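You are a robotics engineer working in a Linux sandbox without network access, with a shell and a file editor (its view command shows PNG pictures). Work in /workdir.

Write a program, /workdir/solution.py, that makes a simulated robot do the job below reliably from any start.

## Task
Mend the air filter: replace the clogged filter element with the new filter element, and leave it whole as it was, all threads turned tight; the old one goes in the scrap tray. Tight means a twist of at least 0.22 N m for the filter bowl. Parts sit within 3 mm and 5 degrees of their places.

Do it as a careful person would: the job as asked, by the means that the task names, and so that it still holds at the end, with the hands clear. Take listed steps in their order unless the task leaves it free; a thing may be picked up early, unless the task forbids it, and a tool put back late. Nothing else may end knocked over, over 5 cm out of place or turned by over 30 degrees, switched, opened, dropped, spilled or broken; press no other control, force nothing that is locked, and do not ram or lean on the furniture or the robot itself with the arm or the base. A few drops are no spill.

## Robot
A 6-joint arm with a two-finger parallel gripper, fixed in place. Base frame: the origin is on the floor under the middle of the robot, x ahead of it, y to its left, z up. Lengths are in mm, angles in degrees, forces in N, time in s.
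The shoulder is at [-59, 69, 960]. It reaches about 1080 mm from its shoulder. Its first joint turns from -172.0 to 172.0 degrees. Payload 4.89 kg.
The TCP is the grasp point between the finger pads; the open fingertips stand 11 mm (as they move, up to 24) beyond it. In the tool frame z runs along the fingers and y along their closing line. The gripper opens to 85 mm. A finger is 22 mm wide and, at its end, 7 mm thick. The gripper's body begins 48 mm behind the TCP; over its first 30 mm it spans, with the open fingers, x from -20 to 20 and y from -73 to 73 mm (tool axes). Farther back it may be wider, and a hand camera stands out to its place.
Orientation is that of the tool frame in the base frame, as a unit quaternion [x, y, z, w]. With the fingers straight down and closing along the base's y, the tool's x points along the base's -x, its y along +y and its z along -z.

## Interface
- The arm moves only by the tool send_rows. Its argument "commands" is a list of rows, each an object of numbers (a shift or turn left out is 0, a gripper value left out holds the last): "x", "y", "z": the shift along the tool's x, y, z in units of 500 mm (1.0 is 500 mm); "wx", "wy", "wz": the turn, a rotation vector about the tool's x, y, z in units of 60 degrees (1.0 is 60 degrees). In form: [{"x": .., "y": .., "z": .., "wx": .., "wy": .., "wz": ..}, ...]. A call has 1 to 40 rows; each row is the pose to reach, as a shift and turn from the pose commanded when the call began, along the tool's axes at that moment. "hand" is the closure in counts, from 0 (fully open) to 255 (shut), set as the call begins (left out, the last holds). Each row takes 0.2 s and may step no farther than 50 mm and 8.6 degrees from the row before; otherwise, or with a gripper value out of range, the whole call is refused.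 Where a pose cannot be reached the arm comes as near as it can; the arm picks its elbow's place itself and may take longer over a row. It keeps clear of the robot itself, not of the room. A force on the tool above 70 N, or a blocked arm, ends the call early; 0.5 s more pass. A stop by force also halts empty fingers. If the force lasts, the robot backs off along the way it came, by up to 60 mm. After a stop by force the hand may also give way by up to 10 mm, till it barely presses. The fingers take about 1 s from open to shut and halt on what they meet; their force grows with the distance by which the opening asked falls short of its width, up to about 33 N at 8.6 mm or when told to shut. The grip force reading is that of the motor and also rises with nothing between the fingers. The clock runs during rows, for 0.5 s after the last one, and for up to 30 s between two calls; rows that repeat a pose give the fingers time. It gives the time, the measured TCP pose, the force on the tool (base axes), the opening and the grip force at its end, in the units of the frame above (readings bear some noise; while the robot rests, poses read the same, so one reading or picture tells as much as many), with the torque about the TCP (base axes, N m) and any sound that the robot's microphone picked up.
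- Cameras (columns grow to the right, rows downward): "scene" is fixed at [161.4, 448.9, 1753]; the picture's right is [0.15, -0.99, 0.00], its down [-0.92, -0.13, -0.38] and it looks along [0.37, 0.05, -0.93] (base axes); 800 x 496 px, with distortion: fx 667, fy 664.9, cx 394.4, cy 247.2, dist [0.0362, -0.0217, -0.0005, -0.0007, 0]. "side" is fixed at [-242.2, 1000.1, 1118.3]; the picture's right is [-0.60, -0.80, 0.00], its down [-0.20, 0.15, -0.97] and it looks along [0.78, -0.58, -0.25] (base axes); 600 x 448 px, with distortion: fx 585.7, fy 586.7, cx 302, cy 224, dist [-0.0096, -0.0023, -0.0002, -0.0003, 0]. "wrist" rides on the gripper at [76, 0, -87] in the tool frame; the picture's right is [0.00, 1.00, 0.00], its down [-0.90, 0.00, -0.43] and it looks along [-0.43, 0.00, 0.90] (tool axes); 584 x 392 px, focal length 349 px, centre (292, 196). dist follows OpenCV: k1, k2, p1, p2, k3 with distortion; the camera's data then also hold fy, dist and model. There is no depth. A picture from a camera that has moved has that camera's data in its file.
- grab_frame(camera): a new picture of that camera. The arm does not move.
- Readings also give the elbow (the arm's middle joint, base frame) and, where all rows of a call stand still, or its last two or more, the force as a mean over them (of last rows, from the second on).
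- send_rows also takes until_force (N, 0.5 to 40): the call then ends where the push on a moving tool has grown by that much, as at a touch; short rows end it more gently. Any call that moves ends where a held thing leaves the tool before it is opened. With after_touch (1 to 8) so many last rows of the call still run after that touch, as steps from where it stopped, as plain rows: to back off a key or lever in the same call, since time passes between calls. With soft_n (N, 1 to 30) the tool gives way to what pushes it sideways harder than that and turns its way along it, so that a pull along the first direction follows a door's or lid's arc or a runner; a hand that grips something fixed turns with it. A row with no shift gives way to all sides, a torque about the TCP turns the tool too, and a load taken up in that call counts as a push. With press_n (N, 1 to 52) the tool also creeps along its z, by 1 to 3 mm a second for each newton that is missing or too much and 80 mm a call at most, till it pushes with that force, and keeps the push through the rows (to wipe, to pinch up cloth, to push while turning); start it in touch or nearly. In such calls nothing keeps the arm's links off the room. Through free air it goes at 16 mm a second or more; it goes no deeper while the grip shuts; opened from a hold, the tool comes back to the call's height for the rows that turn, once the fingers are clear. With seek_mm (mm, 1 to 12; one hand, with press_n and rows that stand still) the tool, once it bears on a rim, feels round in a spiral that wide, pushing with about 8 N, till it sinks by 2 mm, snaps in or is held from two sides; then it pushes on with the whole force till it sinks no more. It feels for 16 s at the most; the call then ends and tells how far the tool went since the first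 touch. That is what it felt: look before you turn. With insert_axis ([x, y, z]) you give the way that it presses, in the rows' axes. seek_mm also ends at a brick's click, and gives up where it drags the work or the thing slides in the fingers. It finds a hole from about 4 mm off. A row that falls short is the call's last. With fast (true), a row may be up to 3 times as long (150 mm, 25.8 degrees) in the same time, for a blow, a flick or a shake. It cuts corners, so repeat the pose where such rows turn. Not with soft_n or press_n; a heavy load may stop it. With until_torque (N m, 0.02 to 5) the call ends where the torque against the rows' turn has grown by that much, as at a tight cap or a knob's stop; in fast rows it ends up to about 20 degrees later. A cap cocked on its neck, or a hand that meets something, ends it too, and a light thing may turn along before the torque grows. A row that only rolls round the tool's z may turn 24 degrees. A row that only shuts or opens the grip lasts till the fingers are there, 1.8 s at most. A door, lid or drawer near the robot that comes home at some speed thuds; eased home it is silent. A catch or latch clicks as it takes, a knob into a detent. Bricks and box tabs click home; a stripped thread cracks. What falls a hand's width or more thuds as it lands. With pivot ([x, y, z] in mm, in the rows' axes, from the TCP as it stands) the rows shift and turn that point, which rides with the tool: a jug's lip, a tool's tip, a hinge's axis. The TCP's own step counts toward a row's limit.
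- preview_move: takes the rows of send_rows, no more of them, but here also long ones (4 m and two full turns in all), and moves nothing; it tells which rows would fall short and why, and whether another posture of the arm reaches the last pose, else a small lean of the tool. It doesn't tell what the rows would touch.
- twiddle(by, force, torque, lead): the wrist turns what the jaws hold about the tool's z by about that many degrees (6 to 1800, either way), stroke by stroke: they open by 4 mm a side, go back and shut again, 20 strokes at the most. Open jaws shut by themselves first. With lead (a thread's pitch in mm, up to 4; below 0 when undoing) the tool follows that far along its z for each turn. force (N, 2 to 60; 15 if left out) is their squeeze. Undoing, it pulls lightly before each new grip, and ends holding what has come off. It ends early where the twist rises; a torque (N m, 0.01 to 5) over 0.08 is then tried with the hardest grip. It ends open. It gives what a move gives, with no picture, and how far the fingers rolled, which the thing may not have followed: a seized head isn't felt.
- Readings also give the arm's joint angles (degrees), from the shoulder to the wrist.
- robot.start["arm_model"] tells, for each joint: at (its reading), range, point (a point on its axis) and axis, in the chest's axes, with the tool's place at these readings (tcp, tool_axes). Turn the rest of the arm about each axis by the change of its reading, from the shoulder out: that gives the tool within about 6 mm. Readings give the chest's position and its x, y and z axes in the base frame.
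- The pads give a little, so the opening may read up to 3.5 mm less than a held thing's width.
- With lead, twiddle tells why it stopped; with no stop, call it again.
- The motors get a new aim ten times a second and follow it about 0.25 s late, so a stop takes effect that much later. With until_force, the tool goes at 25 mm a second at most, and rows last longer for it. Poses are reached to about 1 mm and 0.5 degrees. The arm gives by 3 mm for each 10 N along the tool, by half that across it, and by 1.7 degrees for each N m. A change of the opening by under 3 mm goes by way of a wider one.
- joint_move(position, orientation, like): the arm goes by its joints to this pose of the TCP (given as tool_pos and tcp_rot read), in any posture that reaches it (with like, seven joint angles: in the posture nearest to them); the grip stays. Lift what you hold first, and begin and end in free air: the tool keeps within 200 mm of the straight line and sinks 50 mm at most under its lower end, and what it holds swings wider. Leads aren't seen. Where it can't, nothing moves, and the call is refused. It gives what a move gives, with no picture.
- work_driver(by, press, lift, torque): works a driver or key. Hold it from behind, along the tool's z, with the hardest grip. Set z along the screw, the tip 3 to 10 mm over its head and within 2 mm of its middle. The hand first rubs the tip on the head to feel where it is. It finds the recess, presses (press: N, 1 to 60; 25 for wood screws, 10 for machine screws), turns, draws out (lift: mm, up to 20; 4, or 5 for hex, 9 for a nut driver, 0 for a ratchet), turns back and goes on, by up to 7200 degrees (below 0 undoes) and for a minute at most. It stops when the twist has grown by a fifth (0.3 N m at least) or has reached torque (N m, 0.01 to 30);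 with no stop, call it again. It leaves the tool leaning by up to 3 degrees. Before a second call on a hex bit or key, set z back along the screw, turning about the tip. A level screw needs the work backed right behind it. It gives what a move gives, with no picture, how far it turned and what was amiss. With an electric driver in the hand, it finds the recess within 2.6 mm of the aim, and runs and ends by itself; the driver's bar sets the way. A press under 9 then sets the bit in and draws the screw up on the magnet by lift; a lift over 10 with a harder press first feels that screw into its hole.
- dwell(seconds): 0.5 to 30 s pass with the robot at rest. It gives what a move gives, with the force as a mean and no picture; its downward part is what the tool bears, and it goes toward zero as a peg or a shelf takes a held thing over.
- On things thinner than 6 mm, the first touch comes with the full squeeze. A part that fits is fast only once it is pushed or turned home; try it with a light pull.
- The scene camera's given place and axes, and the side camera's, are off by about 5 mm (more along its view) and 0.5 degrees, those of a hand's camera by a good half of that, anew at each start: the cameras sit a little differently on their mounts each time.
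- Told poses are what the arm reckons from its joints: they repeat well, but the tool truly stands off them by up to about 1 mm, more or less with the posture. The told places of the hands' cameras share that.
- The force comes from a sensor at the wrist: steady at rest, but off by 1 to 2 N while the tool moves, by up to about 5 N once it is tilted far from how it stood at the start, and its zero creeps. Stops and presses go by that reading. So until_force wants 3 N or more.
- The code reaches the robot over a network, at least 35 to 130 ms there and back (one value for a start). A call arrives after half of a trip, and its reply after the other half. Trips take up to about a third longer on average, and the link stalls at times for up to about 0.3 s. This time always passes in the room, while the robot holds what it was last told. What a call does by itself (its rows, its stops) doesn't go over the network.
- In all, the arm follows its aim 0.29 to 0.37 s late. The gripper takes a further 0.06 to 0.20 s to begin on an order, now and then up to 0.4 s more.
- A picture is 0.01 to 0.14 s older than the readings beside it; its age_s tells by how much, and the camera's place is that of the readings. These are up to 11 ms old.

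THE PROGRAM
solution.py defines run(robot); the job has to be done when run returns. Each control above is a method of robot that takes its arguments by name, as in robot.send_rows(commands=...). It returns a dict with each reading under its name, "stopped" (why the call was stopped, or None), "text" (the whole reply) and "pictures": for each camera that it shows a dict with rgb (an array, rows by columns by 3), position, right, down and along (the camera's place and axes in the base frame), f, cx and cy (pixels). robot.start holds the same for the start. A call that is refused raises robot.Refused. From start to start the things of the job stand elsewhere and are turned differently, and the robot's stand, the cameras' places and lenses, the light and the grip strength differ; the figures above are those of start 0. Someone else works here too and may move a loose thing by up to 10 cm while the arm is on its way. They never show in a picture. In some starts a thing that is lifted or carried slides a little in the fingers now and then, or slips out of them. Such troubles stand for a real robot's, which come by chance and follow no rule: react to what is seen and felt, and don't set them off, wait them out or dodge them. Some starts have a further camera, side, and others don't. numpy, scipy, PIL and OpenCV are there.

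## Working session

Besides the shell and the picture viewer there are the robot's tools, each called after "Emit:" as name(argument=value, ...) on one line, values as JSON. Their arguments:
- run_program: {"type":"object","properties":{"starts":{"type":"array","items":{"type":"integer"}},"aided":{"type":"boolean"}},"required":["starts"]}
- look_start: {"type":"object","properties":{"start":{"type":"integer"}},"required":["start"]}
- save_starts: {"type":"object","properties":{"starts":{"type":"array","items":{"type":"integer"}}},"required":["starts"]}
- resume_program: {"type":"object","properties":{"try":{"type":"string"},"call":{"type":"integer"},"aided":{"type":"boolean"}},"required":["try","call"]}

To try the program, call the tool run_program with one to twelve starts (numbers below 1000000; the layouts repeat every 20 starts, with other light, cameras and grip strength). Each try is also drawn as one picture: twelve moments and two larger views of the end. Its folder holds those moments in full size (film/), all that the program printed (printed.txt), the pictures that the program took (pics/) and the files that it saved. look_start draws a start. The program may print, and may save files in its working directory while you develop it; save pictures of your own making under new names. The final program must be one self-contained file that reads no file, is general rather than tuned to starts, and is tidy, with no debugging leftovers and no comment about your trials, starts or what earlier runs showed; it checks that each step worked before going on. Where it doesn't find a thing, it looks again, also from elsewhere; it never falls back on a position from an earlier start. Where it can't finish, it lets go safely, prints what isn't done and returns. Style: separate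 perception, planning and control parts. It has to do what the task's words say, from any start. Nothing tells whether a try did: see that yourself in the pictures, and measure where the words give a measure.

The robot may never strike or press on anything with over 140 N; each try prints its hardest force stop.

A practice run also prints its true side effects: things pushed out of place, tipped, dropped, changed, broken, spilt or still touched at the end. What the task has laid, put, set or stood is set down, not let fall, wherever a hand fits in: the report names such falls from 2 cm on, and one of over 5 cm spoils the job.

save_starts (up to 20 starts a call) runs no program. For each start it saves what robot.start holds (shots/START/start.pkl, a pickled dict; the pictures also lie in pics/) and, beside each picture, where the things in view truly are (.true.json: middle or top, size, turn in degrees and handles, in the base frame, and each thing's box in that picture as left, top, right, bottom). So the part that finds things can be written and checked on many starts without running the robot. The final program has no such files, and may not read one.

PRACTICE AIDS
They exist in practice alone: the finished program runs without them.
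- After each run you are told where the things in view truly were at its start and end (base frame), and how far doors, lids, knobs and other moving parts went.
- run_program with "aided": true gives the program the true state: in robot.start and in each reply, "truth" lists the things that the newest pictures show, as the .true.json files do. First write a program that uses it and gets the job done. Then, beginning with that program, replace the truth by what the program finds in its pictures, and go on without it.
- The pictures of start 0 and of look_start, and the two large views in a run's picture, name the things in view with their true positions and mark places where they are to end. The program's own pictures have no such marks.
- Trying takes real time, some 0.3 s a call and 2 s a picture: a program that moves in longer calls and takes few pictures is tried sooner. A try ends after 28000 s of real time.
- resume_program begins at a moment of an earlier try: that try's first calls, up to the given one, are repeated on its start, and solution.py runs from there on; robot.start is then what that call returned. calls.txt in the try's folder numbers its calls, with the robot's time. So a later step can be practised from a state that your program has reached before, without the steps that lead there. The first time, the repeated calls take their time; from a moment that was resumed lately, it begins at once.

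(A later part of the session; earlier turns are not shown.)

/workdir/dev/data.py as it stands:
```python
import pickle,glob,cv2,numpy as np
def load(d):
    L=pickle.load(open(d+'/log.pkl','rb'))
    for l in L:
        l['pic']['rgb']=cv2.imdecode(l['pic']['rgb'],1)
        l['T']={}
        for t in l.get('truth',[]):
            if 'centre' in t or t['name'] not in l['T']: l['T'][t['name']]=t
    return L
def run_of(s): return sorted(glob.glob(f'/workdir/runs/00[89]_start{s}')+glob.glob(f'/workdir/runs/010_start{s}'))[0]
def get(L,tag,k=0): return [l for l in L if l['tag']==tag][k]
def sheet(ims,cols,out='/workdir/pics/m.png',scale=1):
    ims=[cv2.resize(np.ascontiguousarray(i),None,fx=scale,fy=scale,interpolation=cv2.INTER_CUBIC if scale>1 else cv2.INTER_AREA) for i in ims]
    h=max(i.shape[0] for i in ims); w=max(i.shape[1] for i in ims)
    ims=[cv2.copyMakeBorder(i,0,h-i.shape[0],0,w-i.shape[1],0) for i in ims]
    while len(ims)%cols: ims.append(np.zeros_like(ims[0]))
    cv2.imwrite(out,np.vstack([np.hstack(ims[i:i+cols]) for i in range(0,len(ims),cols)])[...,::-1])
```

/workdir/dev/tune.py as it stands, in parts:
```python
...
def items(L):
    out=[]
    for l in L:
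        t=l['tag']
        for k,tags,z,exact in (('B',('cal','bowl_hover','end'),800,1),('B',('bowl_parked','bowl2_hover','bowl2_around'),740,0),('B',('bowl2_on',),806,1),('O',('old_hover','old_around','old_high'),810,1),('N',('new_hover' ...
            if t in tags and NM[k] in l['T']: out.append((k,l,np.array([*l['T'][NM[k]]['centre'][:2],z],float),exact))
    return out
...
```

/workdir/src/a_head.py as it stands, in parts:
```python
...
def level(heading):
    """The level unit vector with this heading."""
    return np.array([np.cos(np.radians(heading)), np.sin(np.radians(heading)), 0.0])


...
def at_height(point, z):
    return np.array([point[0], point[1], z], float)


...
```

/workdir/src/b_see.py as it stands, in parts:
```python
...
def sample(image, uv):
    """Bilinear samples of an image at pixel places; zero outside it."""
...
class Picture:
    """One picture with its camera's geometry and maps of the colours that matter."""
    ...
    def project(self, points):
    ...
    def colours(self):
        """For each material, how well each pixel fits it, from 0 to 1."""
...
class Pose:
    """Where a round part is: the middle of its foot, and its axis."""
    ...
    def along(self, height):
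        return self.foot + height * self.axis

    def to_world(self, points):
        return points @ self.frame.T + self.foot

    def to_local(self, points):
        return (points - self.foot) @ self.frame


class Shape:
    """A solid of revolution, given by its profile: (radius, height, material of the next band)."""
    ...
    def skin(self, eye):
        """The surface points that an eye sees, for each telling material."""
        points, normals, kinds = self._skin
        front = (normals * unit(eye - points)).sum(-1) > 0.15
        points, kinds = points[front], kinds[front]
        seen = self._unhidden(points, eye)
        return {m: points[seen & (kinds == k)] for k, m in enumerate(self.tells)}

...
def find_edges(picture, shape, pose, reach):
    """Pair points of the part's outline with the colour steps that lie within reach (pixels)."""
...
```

View /workdir/pics/m.png

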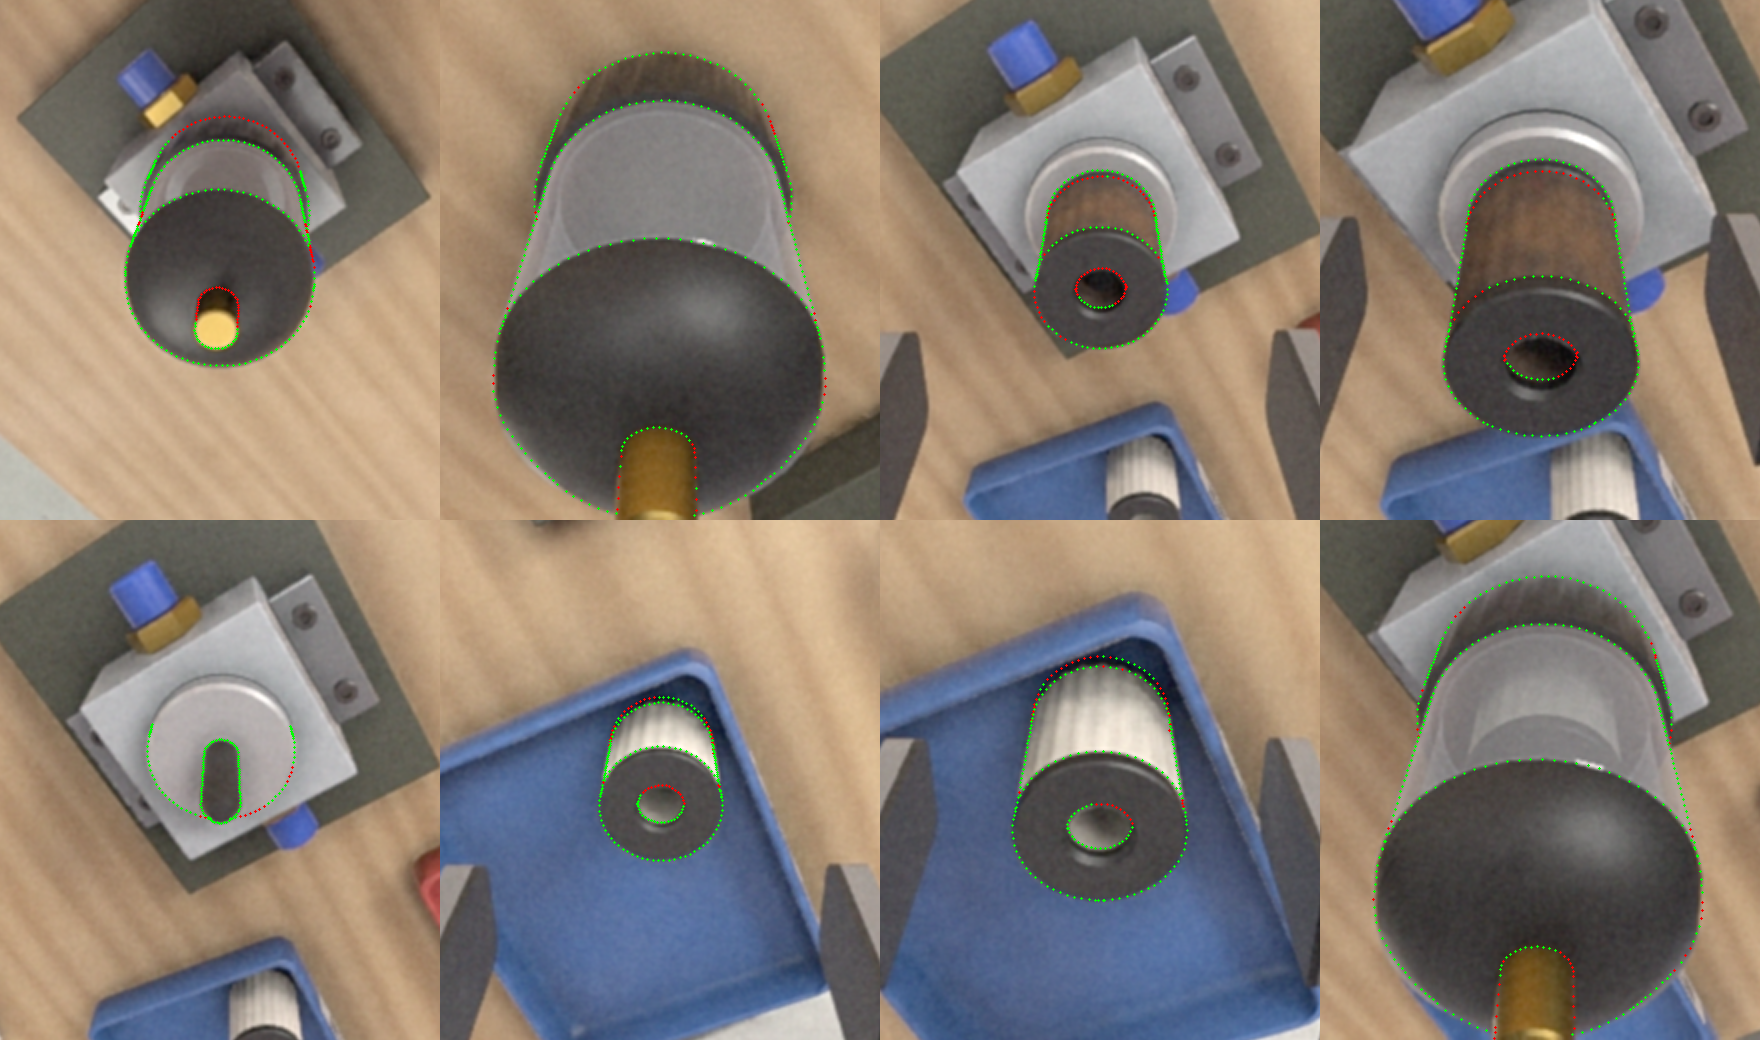

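```bash
cd /workdir; cat > src/c_find.py <<'E'
def element_shape(name, paper):
    return Shape(name, [
        (5.7, 0, "dark"), (14.45, 0, "dark"), (14.95, 0.5, "dark"), (14.95, 4.8, "dark"), (14.8, 4.8, paper),
        (14.8, 36.5, "dark"), (14.95, 36.5, "dark"), (14.95, 39.5, "dark"), (14.45, 40, "dark"), (7.2, 40, "dark"),
        (5.7, 38.5, "dark"), (5.7, 36.5, paper), (5.7, 4.8, "dark"), (5.7, 0, None)], ("dark", paper))


NEW = element_shape("new element", "pale")
CLOGGED = element_shape("clogged element", "brown")
BOWL = Shape("bowl", [
    (0, 0, "dark"), (26.5, 0, "dark"), (26.8, 21.8, "dark"), (24.5, 21.8, "glass"), (24.5, 67.9, "dark"),
    (24.0, 71.3, "dark"), (21.5, 74.8, "dark"), (17.5, 78.1, "dark"), (12.0, 80.4, "dark"), (4.85, 81.8, "brass"),
    (4.85, 93.7, "brass"), (0, 93.7, None)], ("dark", "brass", "glass"))
POST = Shape("post", [
    (0, 0, None), (20.85, 0, "metal"), (20.85, 9.15, "metal"), (20.0, 10, "metal"), (4.8, 10, "dark"),
    (4.8, 39.4, "dark"), (3.0, 43.5, "dark"), (0, 43.5, None)], ("dark", "metal"))

HEAD_TOP = 60.0
BOSS_HEIGHT = 10.0
TRAY_SIZE = np.array([120.0, 100.0])
TRAY_RIM = 20.0
TRAY_FLOOR = 4.0
SURE = 0.42


def colour_fit(picture, shape, pose, shifts):
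    """How well the colours agree with the part at each of these shifts from the pose."""
    agreement = np.ones(len(shifts))
    for material, points in shape.skin(pose.to_local(picture.eye)).items():
        if len(points) < 3:
            agreement *= 0.4
            continue
        points = pose.to_world(points[np.linspace(0, len(points) - 1, min(len(points), 36)).astype(int)])
        uv = picture.project(points + shifts[:, None])
        clear = sample(picture.clear, uv)
        hits = (clear * sample(picture.colours[material], uv)).sum(1)
        agreement *= hits / np.maximum(clear.sum(1), 0.6 * len(points))
    return agreement ** (1 / len(shape.tells))


def candidates(picture, shape, guesses, radius, plane, count):
    """The most promising poses within radius of the guesses, shifted in the given plane."""
    cell = min(2 * radius, 72.0)
    fine = np.arange(-cell / 2 + 1.5, cell / 2, 3.0)
    shifts = np.stack(np.meshgrid(fine, fine), -1).reshape(-1, 2) @ plane
    rings = int(np.ceil(radius / cell - 0.5))
    coarse = cell * np.arange(-rings, rings + 1)
    rows, columns = picture.clear.shape
    found = []
    for guess in guesses:
        for offset in np.stack(np.meshgrid(coarse, coarse), -1).reshape(-1, 2) @ plane:
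            pose = Pose(guess.foot + offset, guess.axis)
            u, v = picture.project(pose.along(shape.height / 2) + shifts).T
            if np.linalg.norm(offset) < radius + cell / 2 and ((u > 0) & (u < columns) & (v > 0) & (v < rows)).any():
                scores = colour_fit(picture, shape, pose, shifts)
                for _ in range(2):
                    best = shifts[np.argmax(scores)]
                    found.append(Pose(pose.foot + best, pose.axis, float(scores.max())))
                    scores = scores * (np.linalg.norm(shifts - best, axis=1) > 9)
    chosen = []
    for pose in sorted(found, key=lambda p: -p.score):
        fresh = all(np.linalg.norm(pose.foot - p.foot) + np.linalg.norm(pose.along(40) - p.along(40)) > 12
                    for p in chosen)
        if pose.score > 0.3 and fresh and len(chosen) < count:
            chosen.append(pose)
    return chosen


def find_part(picture, shape, guesses, radius, shift=(3, 3, 0), tilt=0.0, plane=np.eye(3)[:2], count=5):
    """The pose near the guesses at which both colours and outline show the part, or None."""
    best = None
    for start in candidates(picture, shape, guesses, radius, plane, count):
        reach = float(np.clip(1200 / np.linalg.norm(start.foot - picture.eye), 4, 10))
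        pose = fit(shape, [picture], start, shift, tilt, reaches=(reach, 0.7 * reach, 3, 2))
        pose.score *= np.sqrt(colour_fit(picture, shape, pose, np.zeros((1, 3)))[0])
        if best is None or pose.score > best.score:
            best = pose
    return best if best is not None and best.score >= SURE else None


class Plan:
    """Colour maps of pictures, laid out as seen from above on a level plane."""

    def __init__(self, pictures, middle, radius, cell):
        self.pictures, self.cell = pictures, cell
        ticks = np.arange(-radius, radius + 1, cell)
        x, y = np.meshgrid(middle[0] + ticks, middle[1] + ticks)
        self.points = np.stack([x, y, np.full_like(x, middle[2])], -1)
        self.pixels = [p.project(self.points) for p in pictures]
        self.clear = [sample(p.clear, uv) for p, uv in zip(pictures, self.pixels)]
        self.seen = np.max(self.clear, axis=0)

    def colour(self, name):
        return np.max([clear * sample(p.colours[name], uv)
                       for p, uv, clear in zip(self.pictures, self.pixels, self.clear)], axis=0)

    def room(self):
        """For each cell, the distance to the nearest spot that is not bare bench."""
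        bare = cv2.medianBlur((self.colour("wood") > 0.5).astype(np.uint8), 5)
        return self.cell * cv2.distanceTransform(np.pad(bare, 1), cv2.DIST_L2, 5)[1:-1, 1:-1]


@dataclass
class Tray:
    middle: np.ndarray
    heading: float
    score: float

    def inside_by(self, point):
        """How far inside the rim a point lies."""
        offset = np.array([(point - self.middle) @ level(self.heading + turn) for turn in (0, 90)])
        return float(np.min(TRAY_SIZE / 2 - np.abs(offset)))


def find_tray(pictures, colour, near, radius):
    """The tray of this colour near a point of the bench top, or None."""
    plan = Plan(pictures, near + 0.75 * TRAY_RIM * UP, radius + 90, 3.0 if radius < 400 else 6.0)
    paint = plan.colour(colour)
    ticks = plan.cell * np.arange(-int(105 / plan.cell), int(105 / plan.cell) + 1)
    x, y = np.meshgrid(ticks, ticks)
    best = None
    for heading in range(0, 180, 6):
        c, s, _ = level(heading)
        beyond = np.maximum(np.abs(c * x + s * y) - TRAY_SIZE[0] / 2, np.abs(c * y - s * x) - TRAY_SIZE[1] / 2)
        shares = []
        for zone in (beyond < 0, (beyond > 3) & (beyond < 22)):
            painted, seen = (cv2.filter2D(m, -1, (zone / zone.sum()).astype(np.float32),
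                                          borderType=cv2.BORDER_CONSTANT) for m in (paint, plan.seen))
            shares.append(painted / (0.6 * seen + 0.4))
        scores = shares[0] - 1.5 * shares[1]
        cell = np.unravel_index(np.argmax(scores), scores.shape)
        if best is None or scores[cell] > best.score:
            best = Tray(at_height(plan.points[cell], near[2]), heading, float(scores[cell]))
    return best if best.score > 0.4 else None


def fingertip(opening):
    """How far the fingertips stand beyond the TCP at this opening."""
    return float(np.sqrt(57.2 ** 2 - (opening / 2 - 4.8) ** 2)) - 32.5


def finger_blocks(opening):
    """Corner points, in the tool frame, of convex blocks that cover the fingers."""
    tip, face = fingertip(opening), opening / 2
    sections = [[(face, tip + 1, 12), (face + 9, tip + 1, 12), (face, tip - 40, 12), (face + 22, tip - 40, 14)],
                [(face + 2, tip - 36, 15), (face + 24, tip - 30, 15), (14, -50, 20), (75, -50, 20)]]
    return [np.array([(x * half, side * y, z) for y, z, half in section for x in (-1, 1)])
            for section in sections for side in (-1, 1)]


E
cat > dev/lib.py <<'E'
import sys,time; sys.path.insert(0,'/workdir/dev')
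for f in ('a_head','b_see','c_find'): exec(open(f'/workdir/src/{f}.py').read())
from data import *
def pic_of(l,m=None):
    R=Rotation.from_quat(l['rot']); return Picture(l['pic'],m,[R.apply(b)+l['pos'] for b in finger_blocks(l['w'])])
def tp(l,S):
    n={BOWL:'filter bowl',NEW:'new filter element',CLOGGED:'clogged filter element',POST:'filter stand'}[S]
    if n not in l['T']: return None
    return Pose(np.array(l['T'][n]['centre'],float)-[0,0,{BOWL:47,POST:-8}.get(S,20)],UP)
def draw(pic,shape,pose,S=2,half=(110,130)):
    im=cv2.resize((255*np.clip(pic.rgb*0.7,0,1)**0.7*(0.6+0.4*pic.clear[...,None])).astype(np.uint8),None,fx=S,fy=S,interpolation=cv2.INTER_CUBIC)
    if pose is None: return cv2.resize(im,(2*half[0]*S,2*half[1]*S))
    pts,n,f,w=find_edges(pic,shape,pose,2.5); uv=pic.project(pose.to_world(pts))
    for a,b,c in zip(uv,f,w):
        cv2.circle(im,tuple(np.round((a+.5)*S-.5).astype(int)),1,(0,255,0) if c>.5 and np.linalg.norm(a-b)<1 else (255,0,0),-1)
    c=np.round(pic.project(pose.along(shape.height*.6))*S).astype(int); hx,hy=half[0]*S,half[1]*S
    x0=int(np.clip(c[0]-hx,0,im.shape[1]-2*hx)); y0=int(np.clip(c[1]-hy,0,im.shape[0]-2*hy))
    return im[y0:y0+2*hy,x0:x0+2*hx]
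def classes(pic):
    C=pic.colours; pal=dict(dark=(60,60,60),pale=(255,255,255),brown=(130,50,0),brass=(255,255,0),red=(255,0,0),blue=(0,0,255),wood=(0,110,0))
    return (np.clip(sum(C[k][...,None]*np.array(v) for k,v in pal.items()),0,255)*(0.4+0.6*pic.clear[...,None])).astype(np.uint8)
E
cd dev; python - <<'E'
from lib import *
ims=[]
for s,t,k in ((0,'overview',0),(2,'cal',3),(13,'old_hover',0),(15,'new_over',0),(16,'bowl2_carried',0),(14,'new_high',0)):
    p=pic_of(get(load(run_of(s)),t,k)); ims+=[(p.data['rgb']*(0.6+0.4*p.clear[...,None])).astype(np.uint8),classes(p)]
sheet(ims,4,scale=.7)
E
```

```text
(no output)
```

View /workdir/pics/m.png

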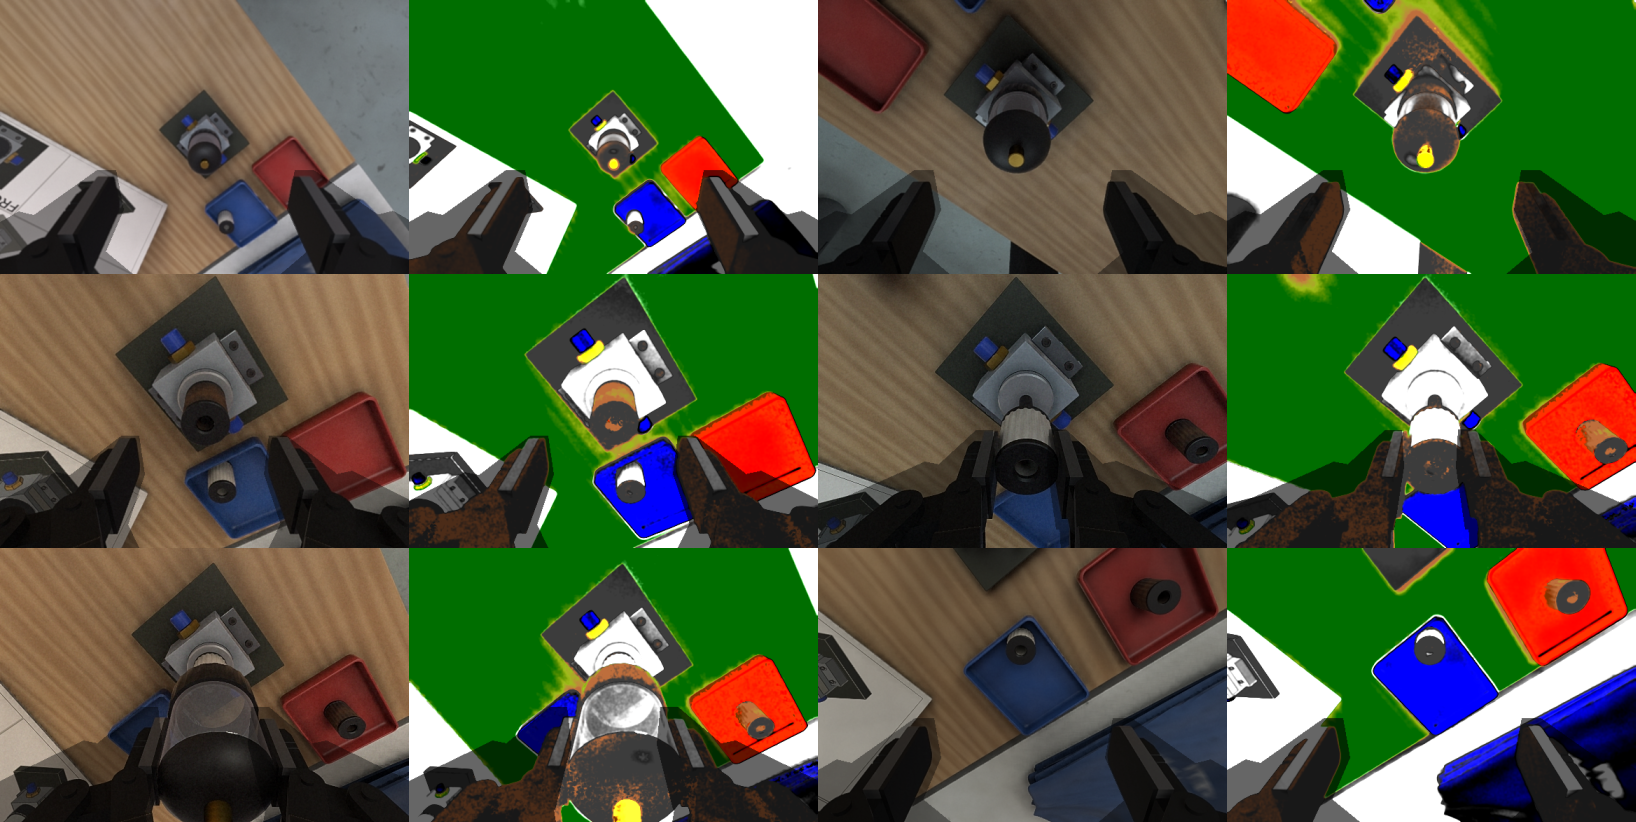

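```bash
cd /workdir && ls -la . dev src && cat src/a_head.py src/b_see.py
```

```text
.:
total 48
drwxr-xr-x  8 agent agent 4096 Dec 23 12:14 .
drwxr-xr-x 22 root  root  4096 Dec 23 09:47 ..
drwxr-xr-x  2 agent agent 4096 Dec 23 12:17 dev
drwxr-xr-x  2 agent agent 4096 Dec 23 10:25 pics
drwxr-xr-x 28 agent agent 4096 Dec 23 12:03 runs
drwxr-xr-x 22 agent agent 4096 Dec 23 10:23 shots
-rw-r--r--  1 agent agent 8622 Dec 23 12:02 solution.py
drwxr-xr-x  2 agent agent 4096 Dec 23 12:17 src
drwxr-xr-x  3 agent agent 4096 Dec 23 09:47 start0
-rw-r--r--  1 agent agent  678 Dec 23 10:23 tools_list.py

dev:
total 72
drwxr-xr-x 2 agent agent 4096 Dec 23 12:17 .
drwxr-xr-x 8 agent agent 4096 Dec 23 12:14 ..
-rw-r--r-- 1 agent agent  657 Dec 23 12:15 P.json
-rw-r--r-- 1 agent agent 2538 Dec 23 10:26 base.py
-rw-r--r-- 1 agent agent  989 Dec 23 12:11 data.py
-rw-r--r-- 1 agent agent 1273 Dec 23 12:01 events.py
-rw-r--r-- 1 agent agent 2402 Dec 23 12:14 geom.py
-rw-r--r-- 1 agent agent 1554 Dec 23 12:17 lib.py
-rw-r--r-- 1 agent agent  602 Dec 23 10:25 mont.py
-rw-r--r-- 1 agent agent 1072 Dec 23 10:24 p1.py
-rw-r--r-- 1 agent agent  691 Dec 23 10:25 p2.py
-rw-r--r-- 1 agent agent 1830 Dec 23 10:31 p3.py
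-rw-r--r-- 1 agent agent 1403 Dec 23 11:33 p4.py
-rw-r--r-- 1 agent agent  391 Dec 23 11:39 p5.py
-rw-r--r-- 1 agent agent 5984 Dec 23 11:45 p6.py
-rw-r--r-- 1 agent agent 4684 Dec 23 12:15 tune.py

src:
total 36
drwxr-xr-x 2 agent agent  4096 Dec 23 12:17 .
drwxr-xr-x 8 agent agent  4096 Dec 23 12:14 ..
-rw-r--r-- 1 agent agent  1492 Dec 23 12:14 a_head.py
-rw-r--r-- 1 agent agent 13344 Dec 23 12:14 b_see.py
-rw-r--r-- 1 agent agent  7318 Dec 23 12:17 c_find.py
"""Replace the clogged element of an air filter.

The bowl is unscrewed and stood on the bench, the clogged element is set down
in the scrap tray, the new one is put on the post, and the bowl is screwed
tight again.  Lengths are in mm, angles in degrees, forces in N.
"""
from dataclasses import dataclass, replace
from functools import cached_property

import cv2
import numpy as np
from scipy.optimize import least_squares
from scipy.spatial.transform import Rotation

UP = np.array([0.0, 0.0, 1.0])


def unit(v):
    return v / np.maximum(np.linalg.norm(v, axis=-1, keepdims=True), 1e-9)


def ramp(x, zero, one):
    return np.clip((x - zero) / (one - zero), 0.0, 1.0)


def wrap(angle):
    return (angle + 180.0) % 360.0 - 180.0


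def level(heading):
    """The level unit vector with this heading."""
    return np.array([np.cos(np.radians(heading)), np.sin(np.radians(heading)), 0.0])


def heading_of(v):
    return float(np.degrees(np.arctan2(v[1], v[0])))


def apart(a, b):
    """Distance as seen from above."""
    return float(np.hypot(a[0] - b[0], a[1] - b[1]))


def at_height(point, z):
    return np.array([point[0], point[1], z], float)


def turn_between(a, b):
    """The least rotation that takes direction a to direction b."""
    cross = np.cross(a, b)
    if np.linalg.norm(cross) < 1e-9 and np.dot(a, b) < 0:
        cross = 1e-9 * unit(np.cross(a, [0.6, 0.8, 0.1]))
    return Rotation.from_rotvec(unit(cross) * np.arctan2(np.linalg.norm(cross), np.dot(a, b)))


# ----------------------------------------------------------------------------
# Perception: pictures in, places of things out
# ----------------------------------------------------------------------------

WOOD = np.array([1.0, 0.78, 0.56])
BRIGHTNESS = {"dark": 0, "brown": 1, "brass": 2, "glass": 2, "metal": 3, "pale": 3}


def sample(image, uv):
    """Bilinear samples of an image at pixel places; zero outside it."""
    flat = np.nan_to_num(uv).reshape(-1, 2).astype(np.float32)
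    count = len(flat)
    flat = np.pad(flat, ((0, -count % 1024 + 1024), (0, 0))).reshape(-1, 1024, 2)
    values = cv2.remap(image, flat, None, cv2.INTER_LINEAR)
    return values.reshape(-1, *image.shape[2:])[:count].reshape(*uv.shape[:-1], *image.shape[2:])


class Picture:
    """One picture with its camera's geometry and maps of the colours that matter."""

    def __init__(self, data, mount=None, blind=()):
        self.data = data
        self.blind = blind
        self.place(np.zeros(6) if mount is None else mount)

    def place(self, mount):
        """Correct the camera's told place by a shift and a turn in its own axes."""
        axes = unit(np.array([self.data[k] for k in ("right", "down", "along")], float))
        self.eye = np.asarray(self.data["position"], float) + mount[:3] @ axes
        self.axes = Rotation.from_rotvec(mount[3:], degrees=True).as_matrix().T @ axes

    def project(self, points):
        d = self.data
        local = (points - self.eye) @ self.axes.T
        depth = np.maximum(local[..., 2], 1e-3)
        x, y = np.clip(local[..., 0] / depth, -2, 2), np.clip(local[..., 1] / depth, -2, 2)
        if d.get("dist") is not None:
            k1, k2, p1, p2, k3 = d["dist"]
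            rr = np.minimum(x * x + y * y, 1.5)
            scale = 1 + rr * (k1 + rr * (k2 + rr * k3))
            x, y = (x * scale + 2 * p1 * x * y + p2 * (rr + 2 * x * x),
                    y * scale + 2 * p2 * x * y + p1 * (rr + 2 * y * y))
        return np.stack([d["f"] * x + d["cx"] - 0.5, d.get("fy", d["f"]) * y + d["cy"] - 0.5], -1)

    @cached_property
    def clear(self):
        """One where the picture shows the room, zero on the robot's own fingers."""
        mask = np.ones(self.data["rgb"].shape[:2], np.uint8)
        for corners in self.blind:
            hull = cv2.convexHull(np.round(self.project(corners)).astype(np.int32))
            cv2.fillConvexPoly(mask, hull, 0)
        return mask.astype(np.float32)

    @cached_property
    def rgb(self):
        """The picture, balanced so that the wooden bench top has a standard colour."""
        rgb = cv2.GaussianBlur(np.asarray(self.data["rgb"], np.float32), (0, 0), 0.7) + 2.0
        r, g, b = rgb[::3, ::3].reshape(-1, 3).T
        wood = (r > 1.05 * g) & (r < 1.6 * g) & (g > 1.14 * b) & (g < 1.9 * b) & (r > 55)
        if wood.mean() < 0.03:
            return rgb / (1.2 * float(np.percentile(g, 80)))
        return (rgb * WOOD / np.median([r[wood], g[wood], b[wood]], axis=1)).astype(np.float32)

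    @cached_property
    def colours(self):
        """For each material, how well each pixel fits it, from 0 to 1."""
        rgb = cv2.GaussianBlur(self.rgb, (0, 0), 0.8)
        r, g, b = np.moveaxis(rgb, 2, 0)
        light = rgb.mean(axis=2)
        warm, yellow = np.log(r / g), np.log(g / b)
        grey = ramp(np.hypot(warm - 0.03, yellow - 0.02), 0.3, 0.18)
        return {
            "dark": ramp(light, 0.5, 0.33) * ramp(np.abs(warm), 0.6, 0.4) * ramp(yellow, -0.5, -0.3),
            "pale": ramp(light, 0.4, 0.6) * grey,
            "metal": ramp(light, 0.35, 0.5) * grey,
            "glass": ramp(light, 0.25, 0.4) * grey,
            "brown": ramp(light, 0.6, 0.45) * ramp(warm, 0.08, 0.2) * ramp(yellow, 0.0, 0.12),
            "brass": ramp(yellow, 0.42, 0.62) * ramp(warm, 0.6, 0.45),
            "red": ramp(warm, 0.5, 0.7) * ramp(yellow, 0.35, 0.2),
            "blue": ramp(warm, -0.15, -0.3) * ramp(yellow, -0.2, -0.35),
            "wood": ramp(np.hypot(warm - 0.25, yellow - 0.33), 0.24, 0.16) * ramp(light, 0.3, 0.42),
        }


@dataclass
class Pose:
    """Where a round part is: the middle of its foot, and its axis."""
    foot: np.ndarray
    axis: np.ndarray
    score: float = 0.0

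    @cached_property
    def frame(self):
        return turn_between(UP, self.axis).as_matrix()

    @property
    def tilt(self):
        return float(np.degrees(np.arccos(np.clip(self.axis[2], -1, 1))))

    def along(self, height):
        return self.foot + height * self.axis

    def to_world(self, points):
        return points @ self.frame.T + self.foot

    def to_local(self, points):
        return (points - self.foot) @ self.frame


class Shape:
    """A solid of revolution, given by its profile: (radius, height, material of the next band)."""

    CELL = 0.25

    def __init__(self, name, profile, tells):
        self.name, self.tells = name, tells
        self.corners = np.array([p[:2] for p in profile], float)
        self.materials = [p[2] for p in profile[:-1]]
        step = unit(np.diff(self.corners, axis=0))
        self.normals = np.stack([step[:, 1], -step[:, 0]], 1)
        self.radius, self.height = self.corners.max(axis=0)
        section = np.zeros((int(self.height / self.CELL) + 24, int(self.radius / self.CELL) + 24), np.uint8)
        cv2.fillPoly(section, [np.round(self.corners / self.CELL + [0, 8]).astype(np.int32)], 1)
        self.section = cv2.erode(section, np.ones((5, 5), np.uint8)) > 0

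    @staticmethod
    def _ring(radius, height, angles):
        radius, height, angles = np.broadcast_arrays(radius, height, angles)
        return np.stack([radius * np.cos(angles), radius * np.sin(angles), height], -1)

    def _faces(self, band, points, angles, eye):
        return (self._ring(*self.normals[band], angles) * unit(eye - points)).sum(-1)

    def _unhidden(self, points, eye):
        steps = np.geomspace(1.5, self.height + self.radius, 36)[:, None, None]
        ray = points + steps * unit(eye - points)
        col = np.minimum(np.hypot(ray[..., 0], ray[..., 1]) / self.CELL, self.section.shape[1] - 1)
        row = np.clip(ray[..., 2] / self.CELL + 8, 0, self.section.shape[0] - 1)
        return ~self.section[row.astype(int), col.astype(int)].any(axis=0)

    @cached_property
    def _skin(self):
        """Points spread evenly over the bands whose colour tells the part."""
        rows = []
        for band, material in enumerate(self.materials):
            if material in self.tells:
                a, b = self.corners[band:band + 2]
                gap = 2.0 if max(a[0], b[0]) < 7 else self.radius / 5
                count = int(np.linalg.norm(b - a) / gap + 0.5)
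                for share in (np.arange(count) + 0.5) / max(count, 1):
                    radius, height = a + share * (b - a)
                    angles = np.linspace(0, 2 * np.pi, int(2 * np.pi * radius / gap) + 1, endpoint=False) + height
                    rows.append((self._ring(radius, height, angles), self._ring(*self.normals[band], angles),
                                 np.full(len(angles), self.tells.index(material))))
        return [np.concatenate(part) for part in zip(*rows)]

    def skin(self, eye):
        """The surface points that an eye sees, for each telling material."""
        points, normals, kinds = self._skin
        front = (normals * unit(eye - points)).sum(-1) > 0.15
        points, kinds = points[front], kinds[front]
        seen = self._unhidden(points, eye)
        return {m: points[seen & (kinds == k)] for k, m in enumerate(self.tells)}

    def outline(self, eye):
        """The edges that an eye sees: point, direction, way into the part, sign of the step outward."""
        rows = []

        def add(points, tangents, inward, sign):
            rows.append((points, tangents, inward, np.full(len(points), sign)))

        against_room = {"dark": 1, "brass": -1}
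        for band, material in enumerate(self.materials):
            (r0, z0), (r1, z1) = self.corners[band:band + 2]
            nr, nz = self.normals[band]
            if material and nr > 0.05:
                count = int(np.hypot(r1 - r0, z1 - z0) / 1.5) + 1
                share = (np.arange(count) + 0.5) / count
                radius, height = r0 + share * (r1 - r0), z0 + share * (z1 - z0)
                cosine = (nr * r0 + nz * (z0 - eye[2])) / (nr * max(np.hypot(eye[0], eye[1]), 1e-6))
                for side in (-1, 1) if abs(cosine) < 1 else ():
                    angles = np.full(count, np.arctan2(eye[1], eye[0]) + side * np.arccos(cosine))
                    add(self._ring(radius, height, angles), self._ring(r1 - r0, z1 - z0, angles),
                        -self._ring(nr, nz, angles), against_room.get(material, 0))
            if band == 0 or not (material and self.materials[band - 1]):
                continue
            before = self.materials[band - 1]
            angles = np.linspace(0, 2 * np.pi, int(24 + 3 * r0), endpoint=False)
            points = self._ring(r0, z0, angles)
            tangents = self._ring(1.0, 0.0, angles + np.pi / 2)
            first, second = (self._faces(b, points, angles, eye) > 0 for b in (band - 1, band))
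            pr, pz = self.normals[band - 1]
            if pr * nz - pz * nr > 0.01:
                inward = -self._ring(pr + nr, pz + nz, angles)
                for seen, shown in ((first & ~second, before), (second & ~first, material)):
                    add(points[seen], tangents[seen], inward[seen], against_room.get(shown, 0))
            if BRIGHTNESS[before] != BRIGHTNESS[material]:
                seen = first & second
                add(points[seen], tangents[seen], self._ring(r1 - r0, z1 - z0, angles)[seen],
                    np.sign(BRIGHTNESS[before] - BRIGHTNESS[material]))
        points, tangents, inward, signs = (np.concatenate(part) for part in zip(*rows))
        seen = self._unhidden(points, eye)
        return points[seen], unit(tangents[seen]), unit(inward[seen]), signs[seen]


def find_edges(picture, shape, pose, reach):
    """Pair points of the part's outline with the colour steps that lie within reach (pixels)."""
    points, tangents, inward, signs = shape.outline(pose.to_local(picture.eye))
    uv, ahead, inside = (picture.project(pose.to_world(points + d)) for d in (0, 0.2 * tangents, 0.2 * inward))
    seen = sample(picture.clear, uv) > 0.99
    points, signs, uv, run, inside = points[seen], signs[seen], uv[seen], unit(ahead - uv)[seen], inside[seen]
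    normals = run[:, ::-1] * [1, -1]
    normals *= np.where(((inside - uv) * normals).sum(1) > 0, -1, 1)[:, None]
    offsets = np.arange(-reach - 1.5, reach + 1.51, 0.5)
    line = uv[:, None] + offsets[:, None] * normals[:, None]
    profile = sum(sample(picture.rgb, line + shift * run[:, None]) for shift in (-1.2, 0, 1.2)) / 3
    step = profile[:, 4:] - profile[:, :-4]
    offsets = offsets[2:-2]
    strength = np.linalg.norm(step, axis=2) * (signs[:, None] * step.sum(2) >= 0)
    before, middle, after = strength[:, :-2], strength[:, 1:-1], strength[:, 2:]
    peaks = np.sqrt(middle) * (middle >= before) * (middle > after)
    best = np.argmax(peaks * np.exp(-0.7 * (offsets[1:-1] / reach) ** 2), axis=1)
    before, middle, after, peak = (x[np.arange(len(best)), best] for x in (before, middle, after, peaks))
    fine = np.clip((after - before) / np.maximum(2 * middle - before - after, 1e-6) / 4, -0.25, 0.25)
    found = uv + (offsets[1:-1][best] + fine)[:, None] * normals
    return points, normals, found, ramp(peak ** 2, 0.03, 0.15)


def fit(shape, pictures, start, shift, tilt=0.0, mount=None, reaches=(7, 4, 2.5, 2)):
    """Fit a part's outline to the pictures; shift and tilt tell how far it may be from the start.

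    Given a mount, that correction of the camera's place is fitted too, in place.
    """
    spread = np.r_[np.broadcast_to(shift, 3), tilt, tilt, [0.0] * 6 if mount is None else [3.0] * 3 + [0.4] * 3]
    free = spread > 0
    values = np.r_[np.zeros(5), np.zeros(6) if mount is None else mount]

    def pose_at(x):
        values[free] = x
        if mount is not None:
            mount[:] = values[5:]
            for picture in pictures:
                picture.place(mount)
        axis = start.frame @ unit(np.r_[np.radians(values[3:5]), 1.0])
        return Pose(start.foot + values[:3] + shape.height / 2 * (start.axis - axis), axis)

    def misses(pose, edges):
        return np.concatenate([((p.project(pose.to_world(points)) - found) * normals).sum(1)
                               for p, (points, normals, found, _) in zip(pictures, edges)])

    def residuals(x, edges, weights, scale):
        miss = misses(pose_at(x), edges) / scale
        return np.r_[weights * miss / (1 + miss * miss) ** 0.4, x / spread[free]]

    pose = pose_at(values[free])
    for reach in reaches:
        edges = [find_edges(p, shape, pose, reach) for p in pictures]
        weights = np.concatenate([e[3] for e in edges])
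        if weights.sum() < 10:
            return replace(start, score=0.0)
        pose = pose_at(least_squares(residuals, values[free], args=(edges, np.sqrt(weights), reach / 3),
                                     x_scale=spread[free], max_nfev=12, ftol=1e-4).x)
    support = weights * ramp(np.abs(misses(pose, edges)), 1.6, 0.8)
    return replace(pose, score=float(support.sum() / max(len(support), 40)))
```

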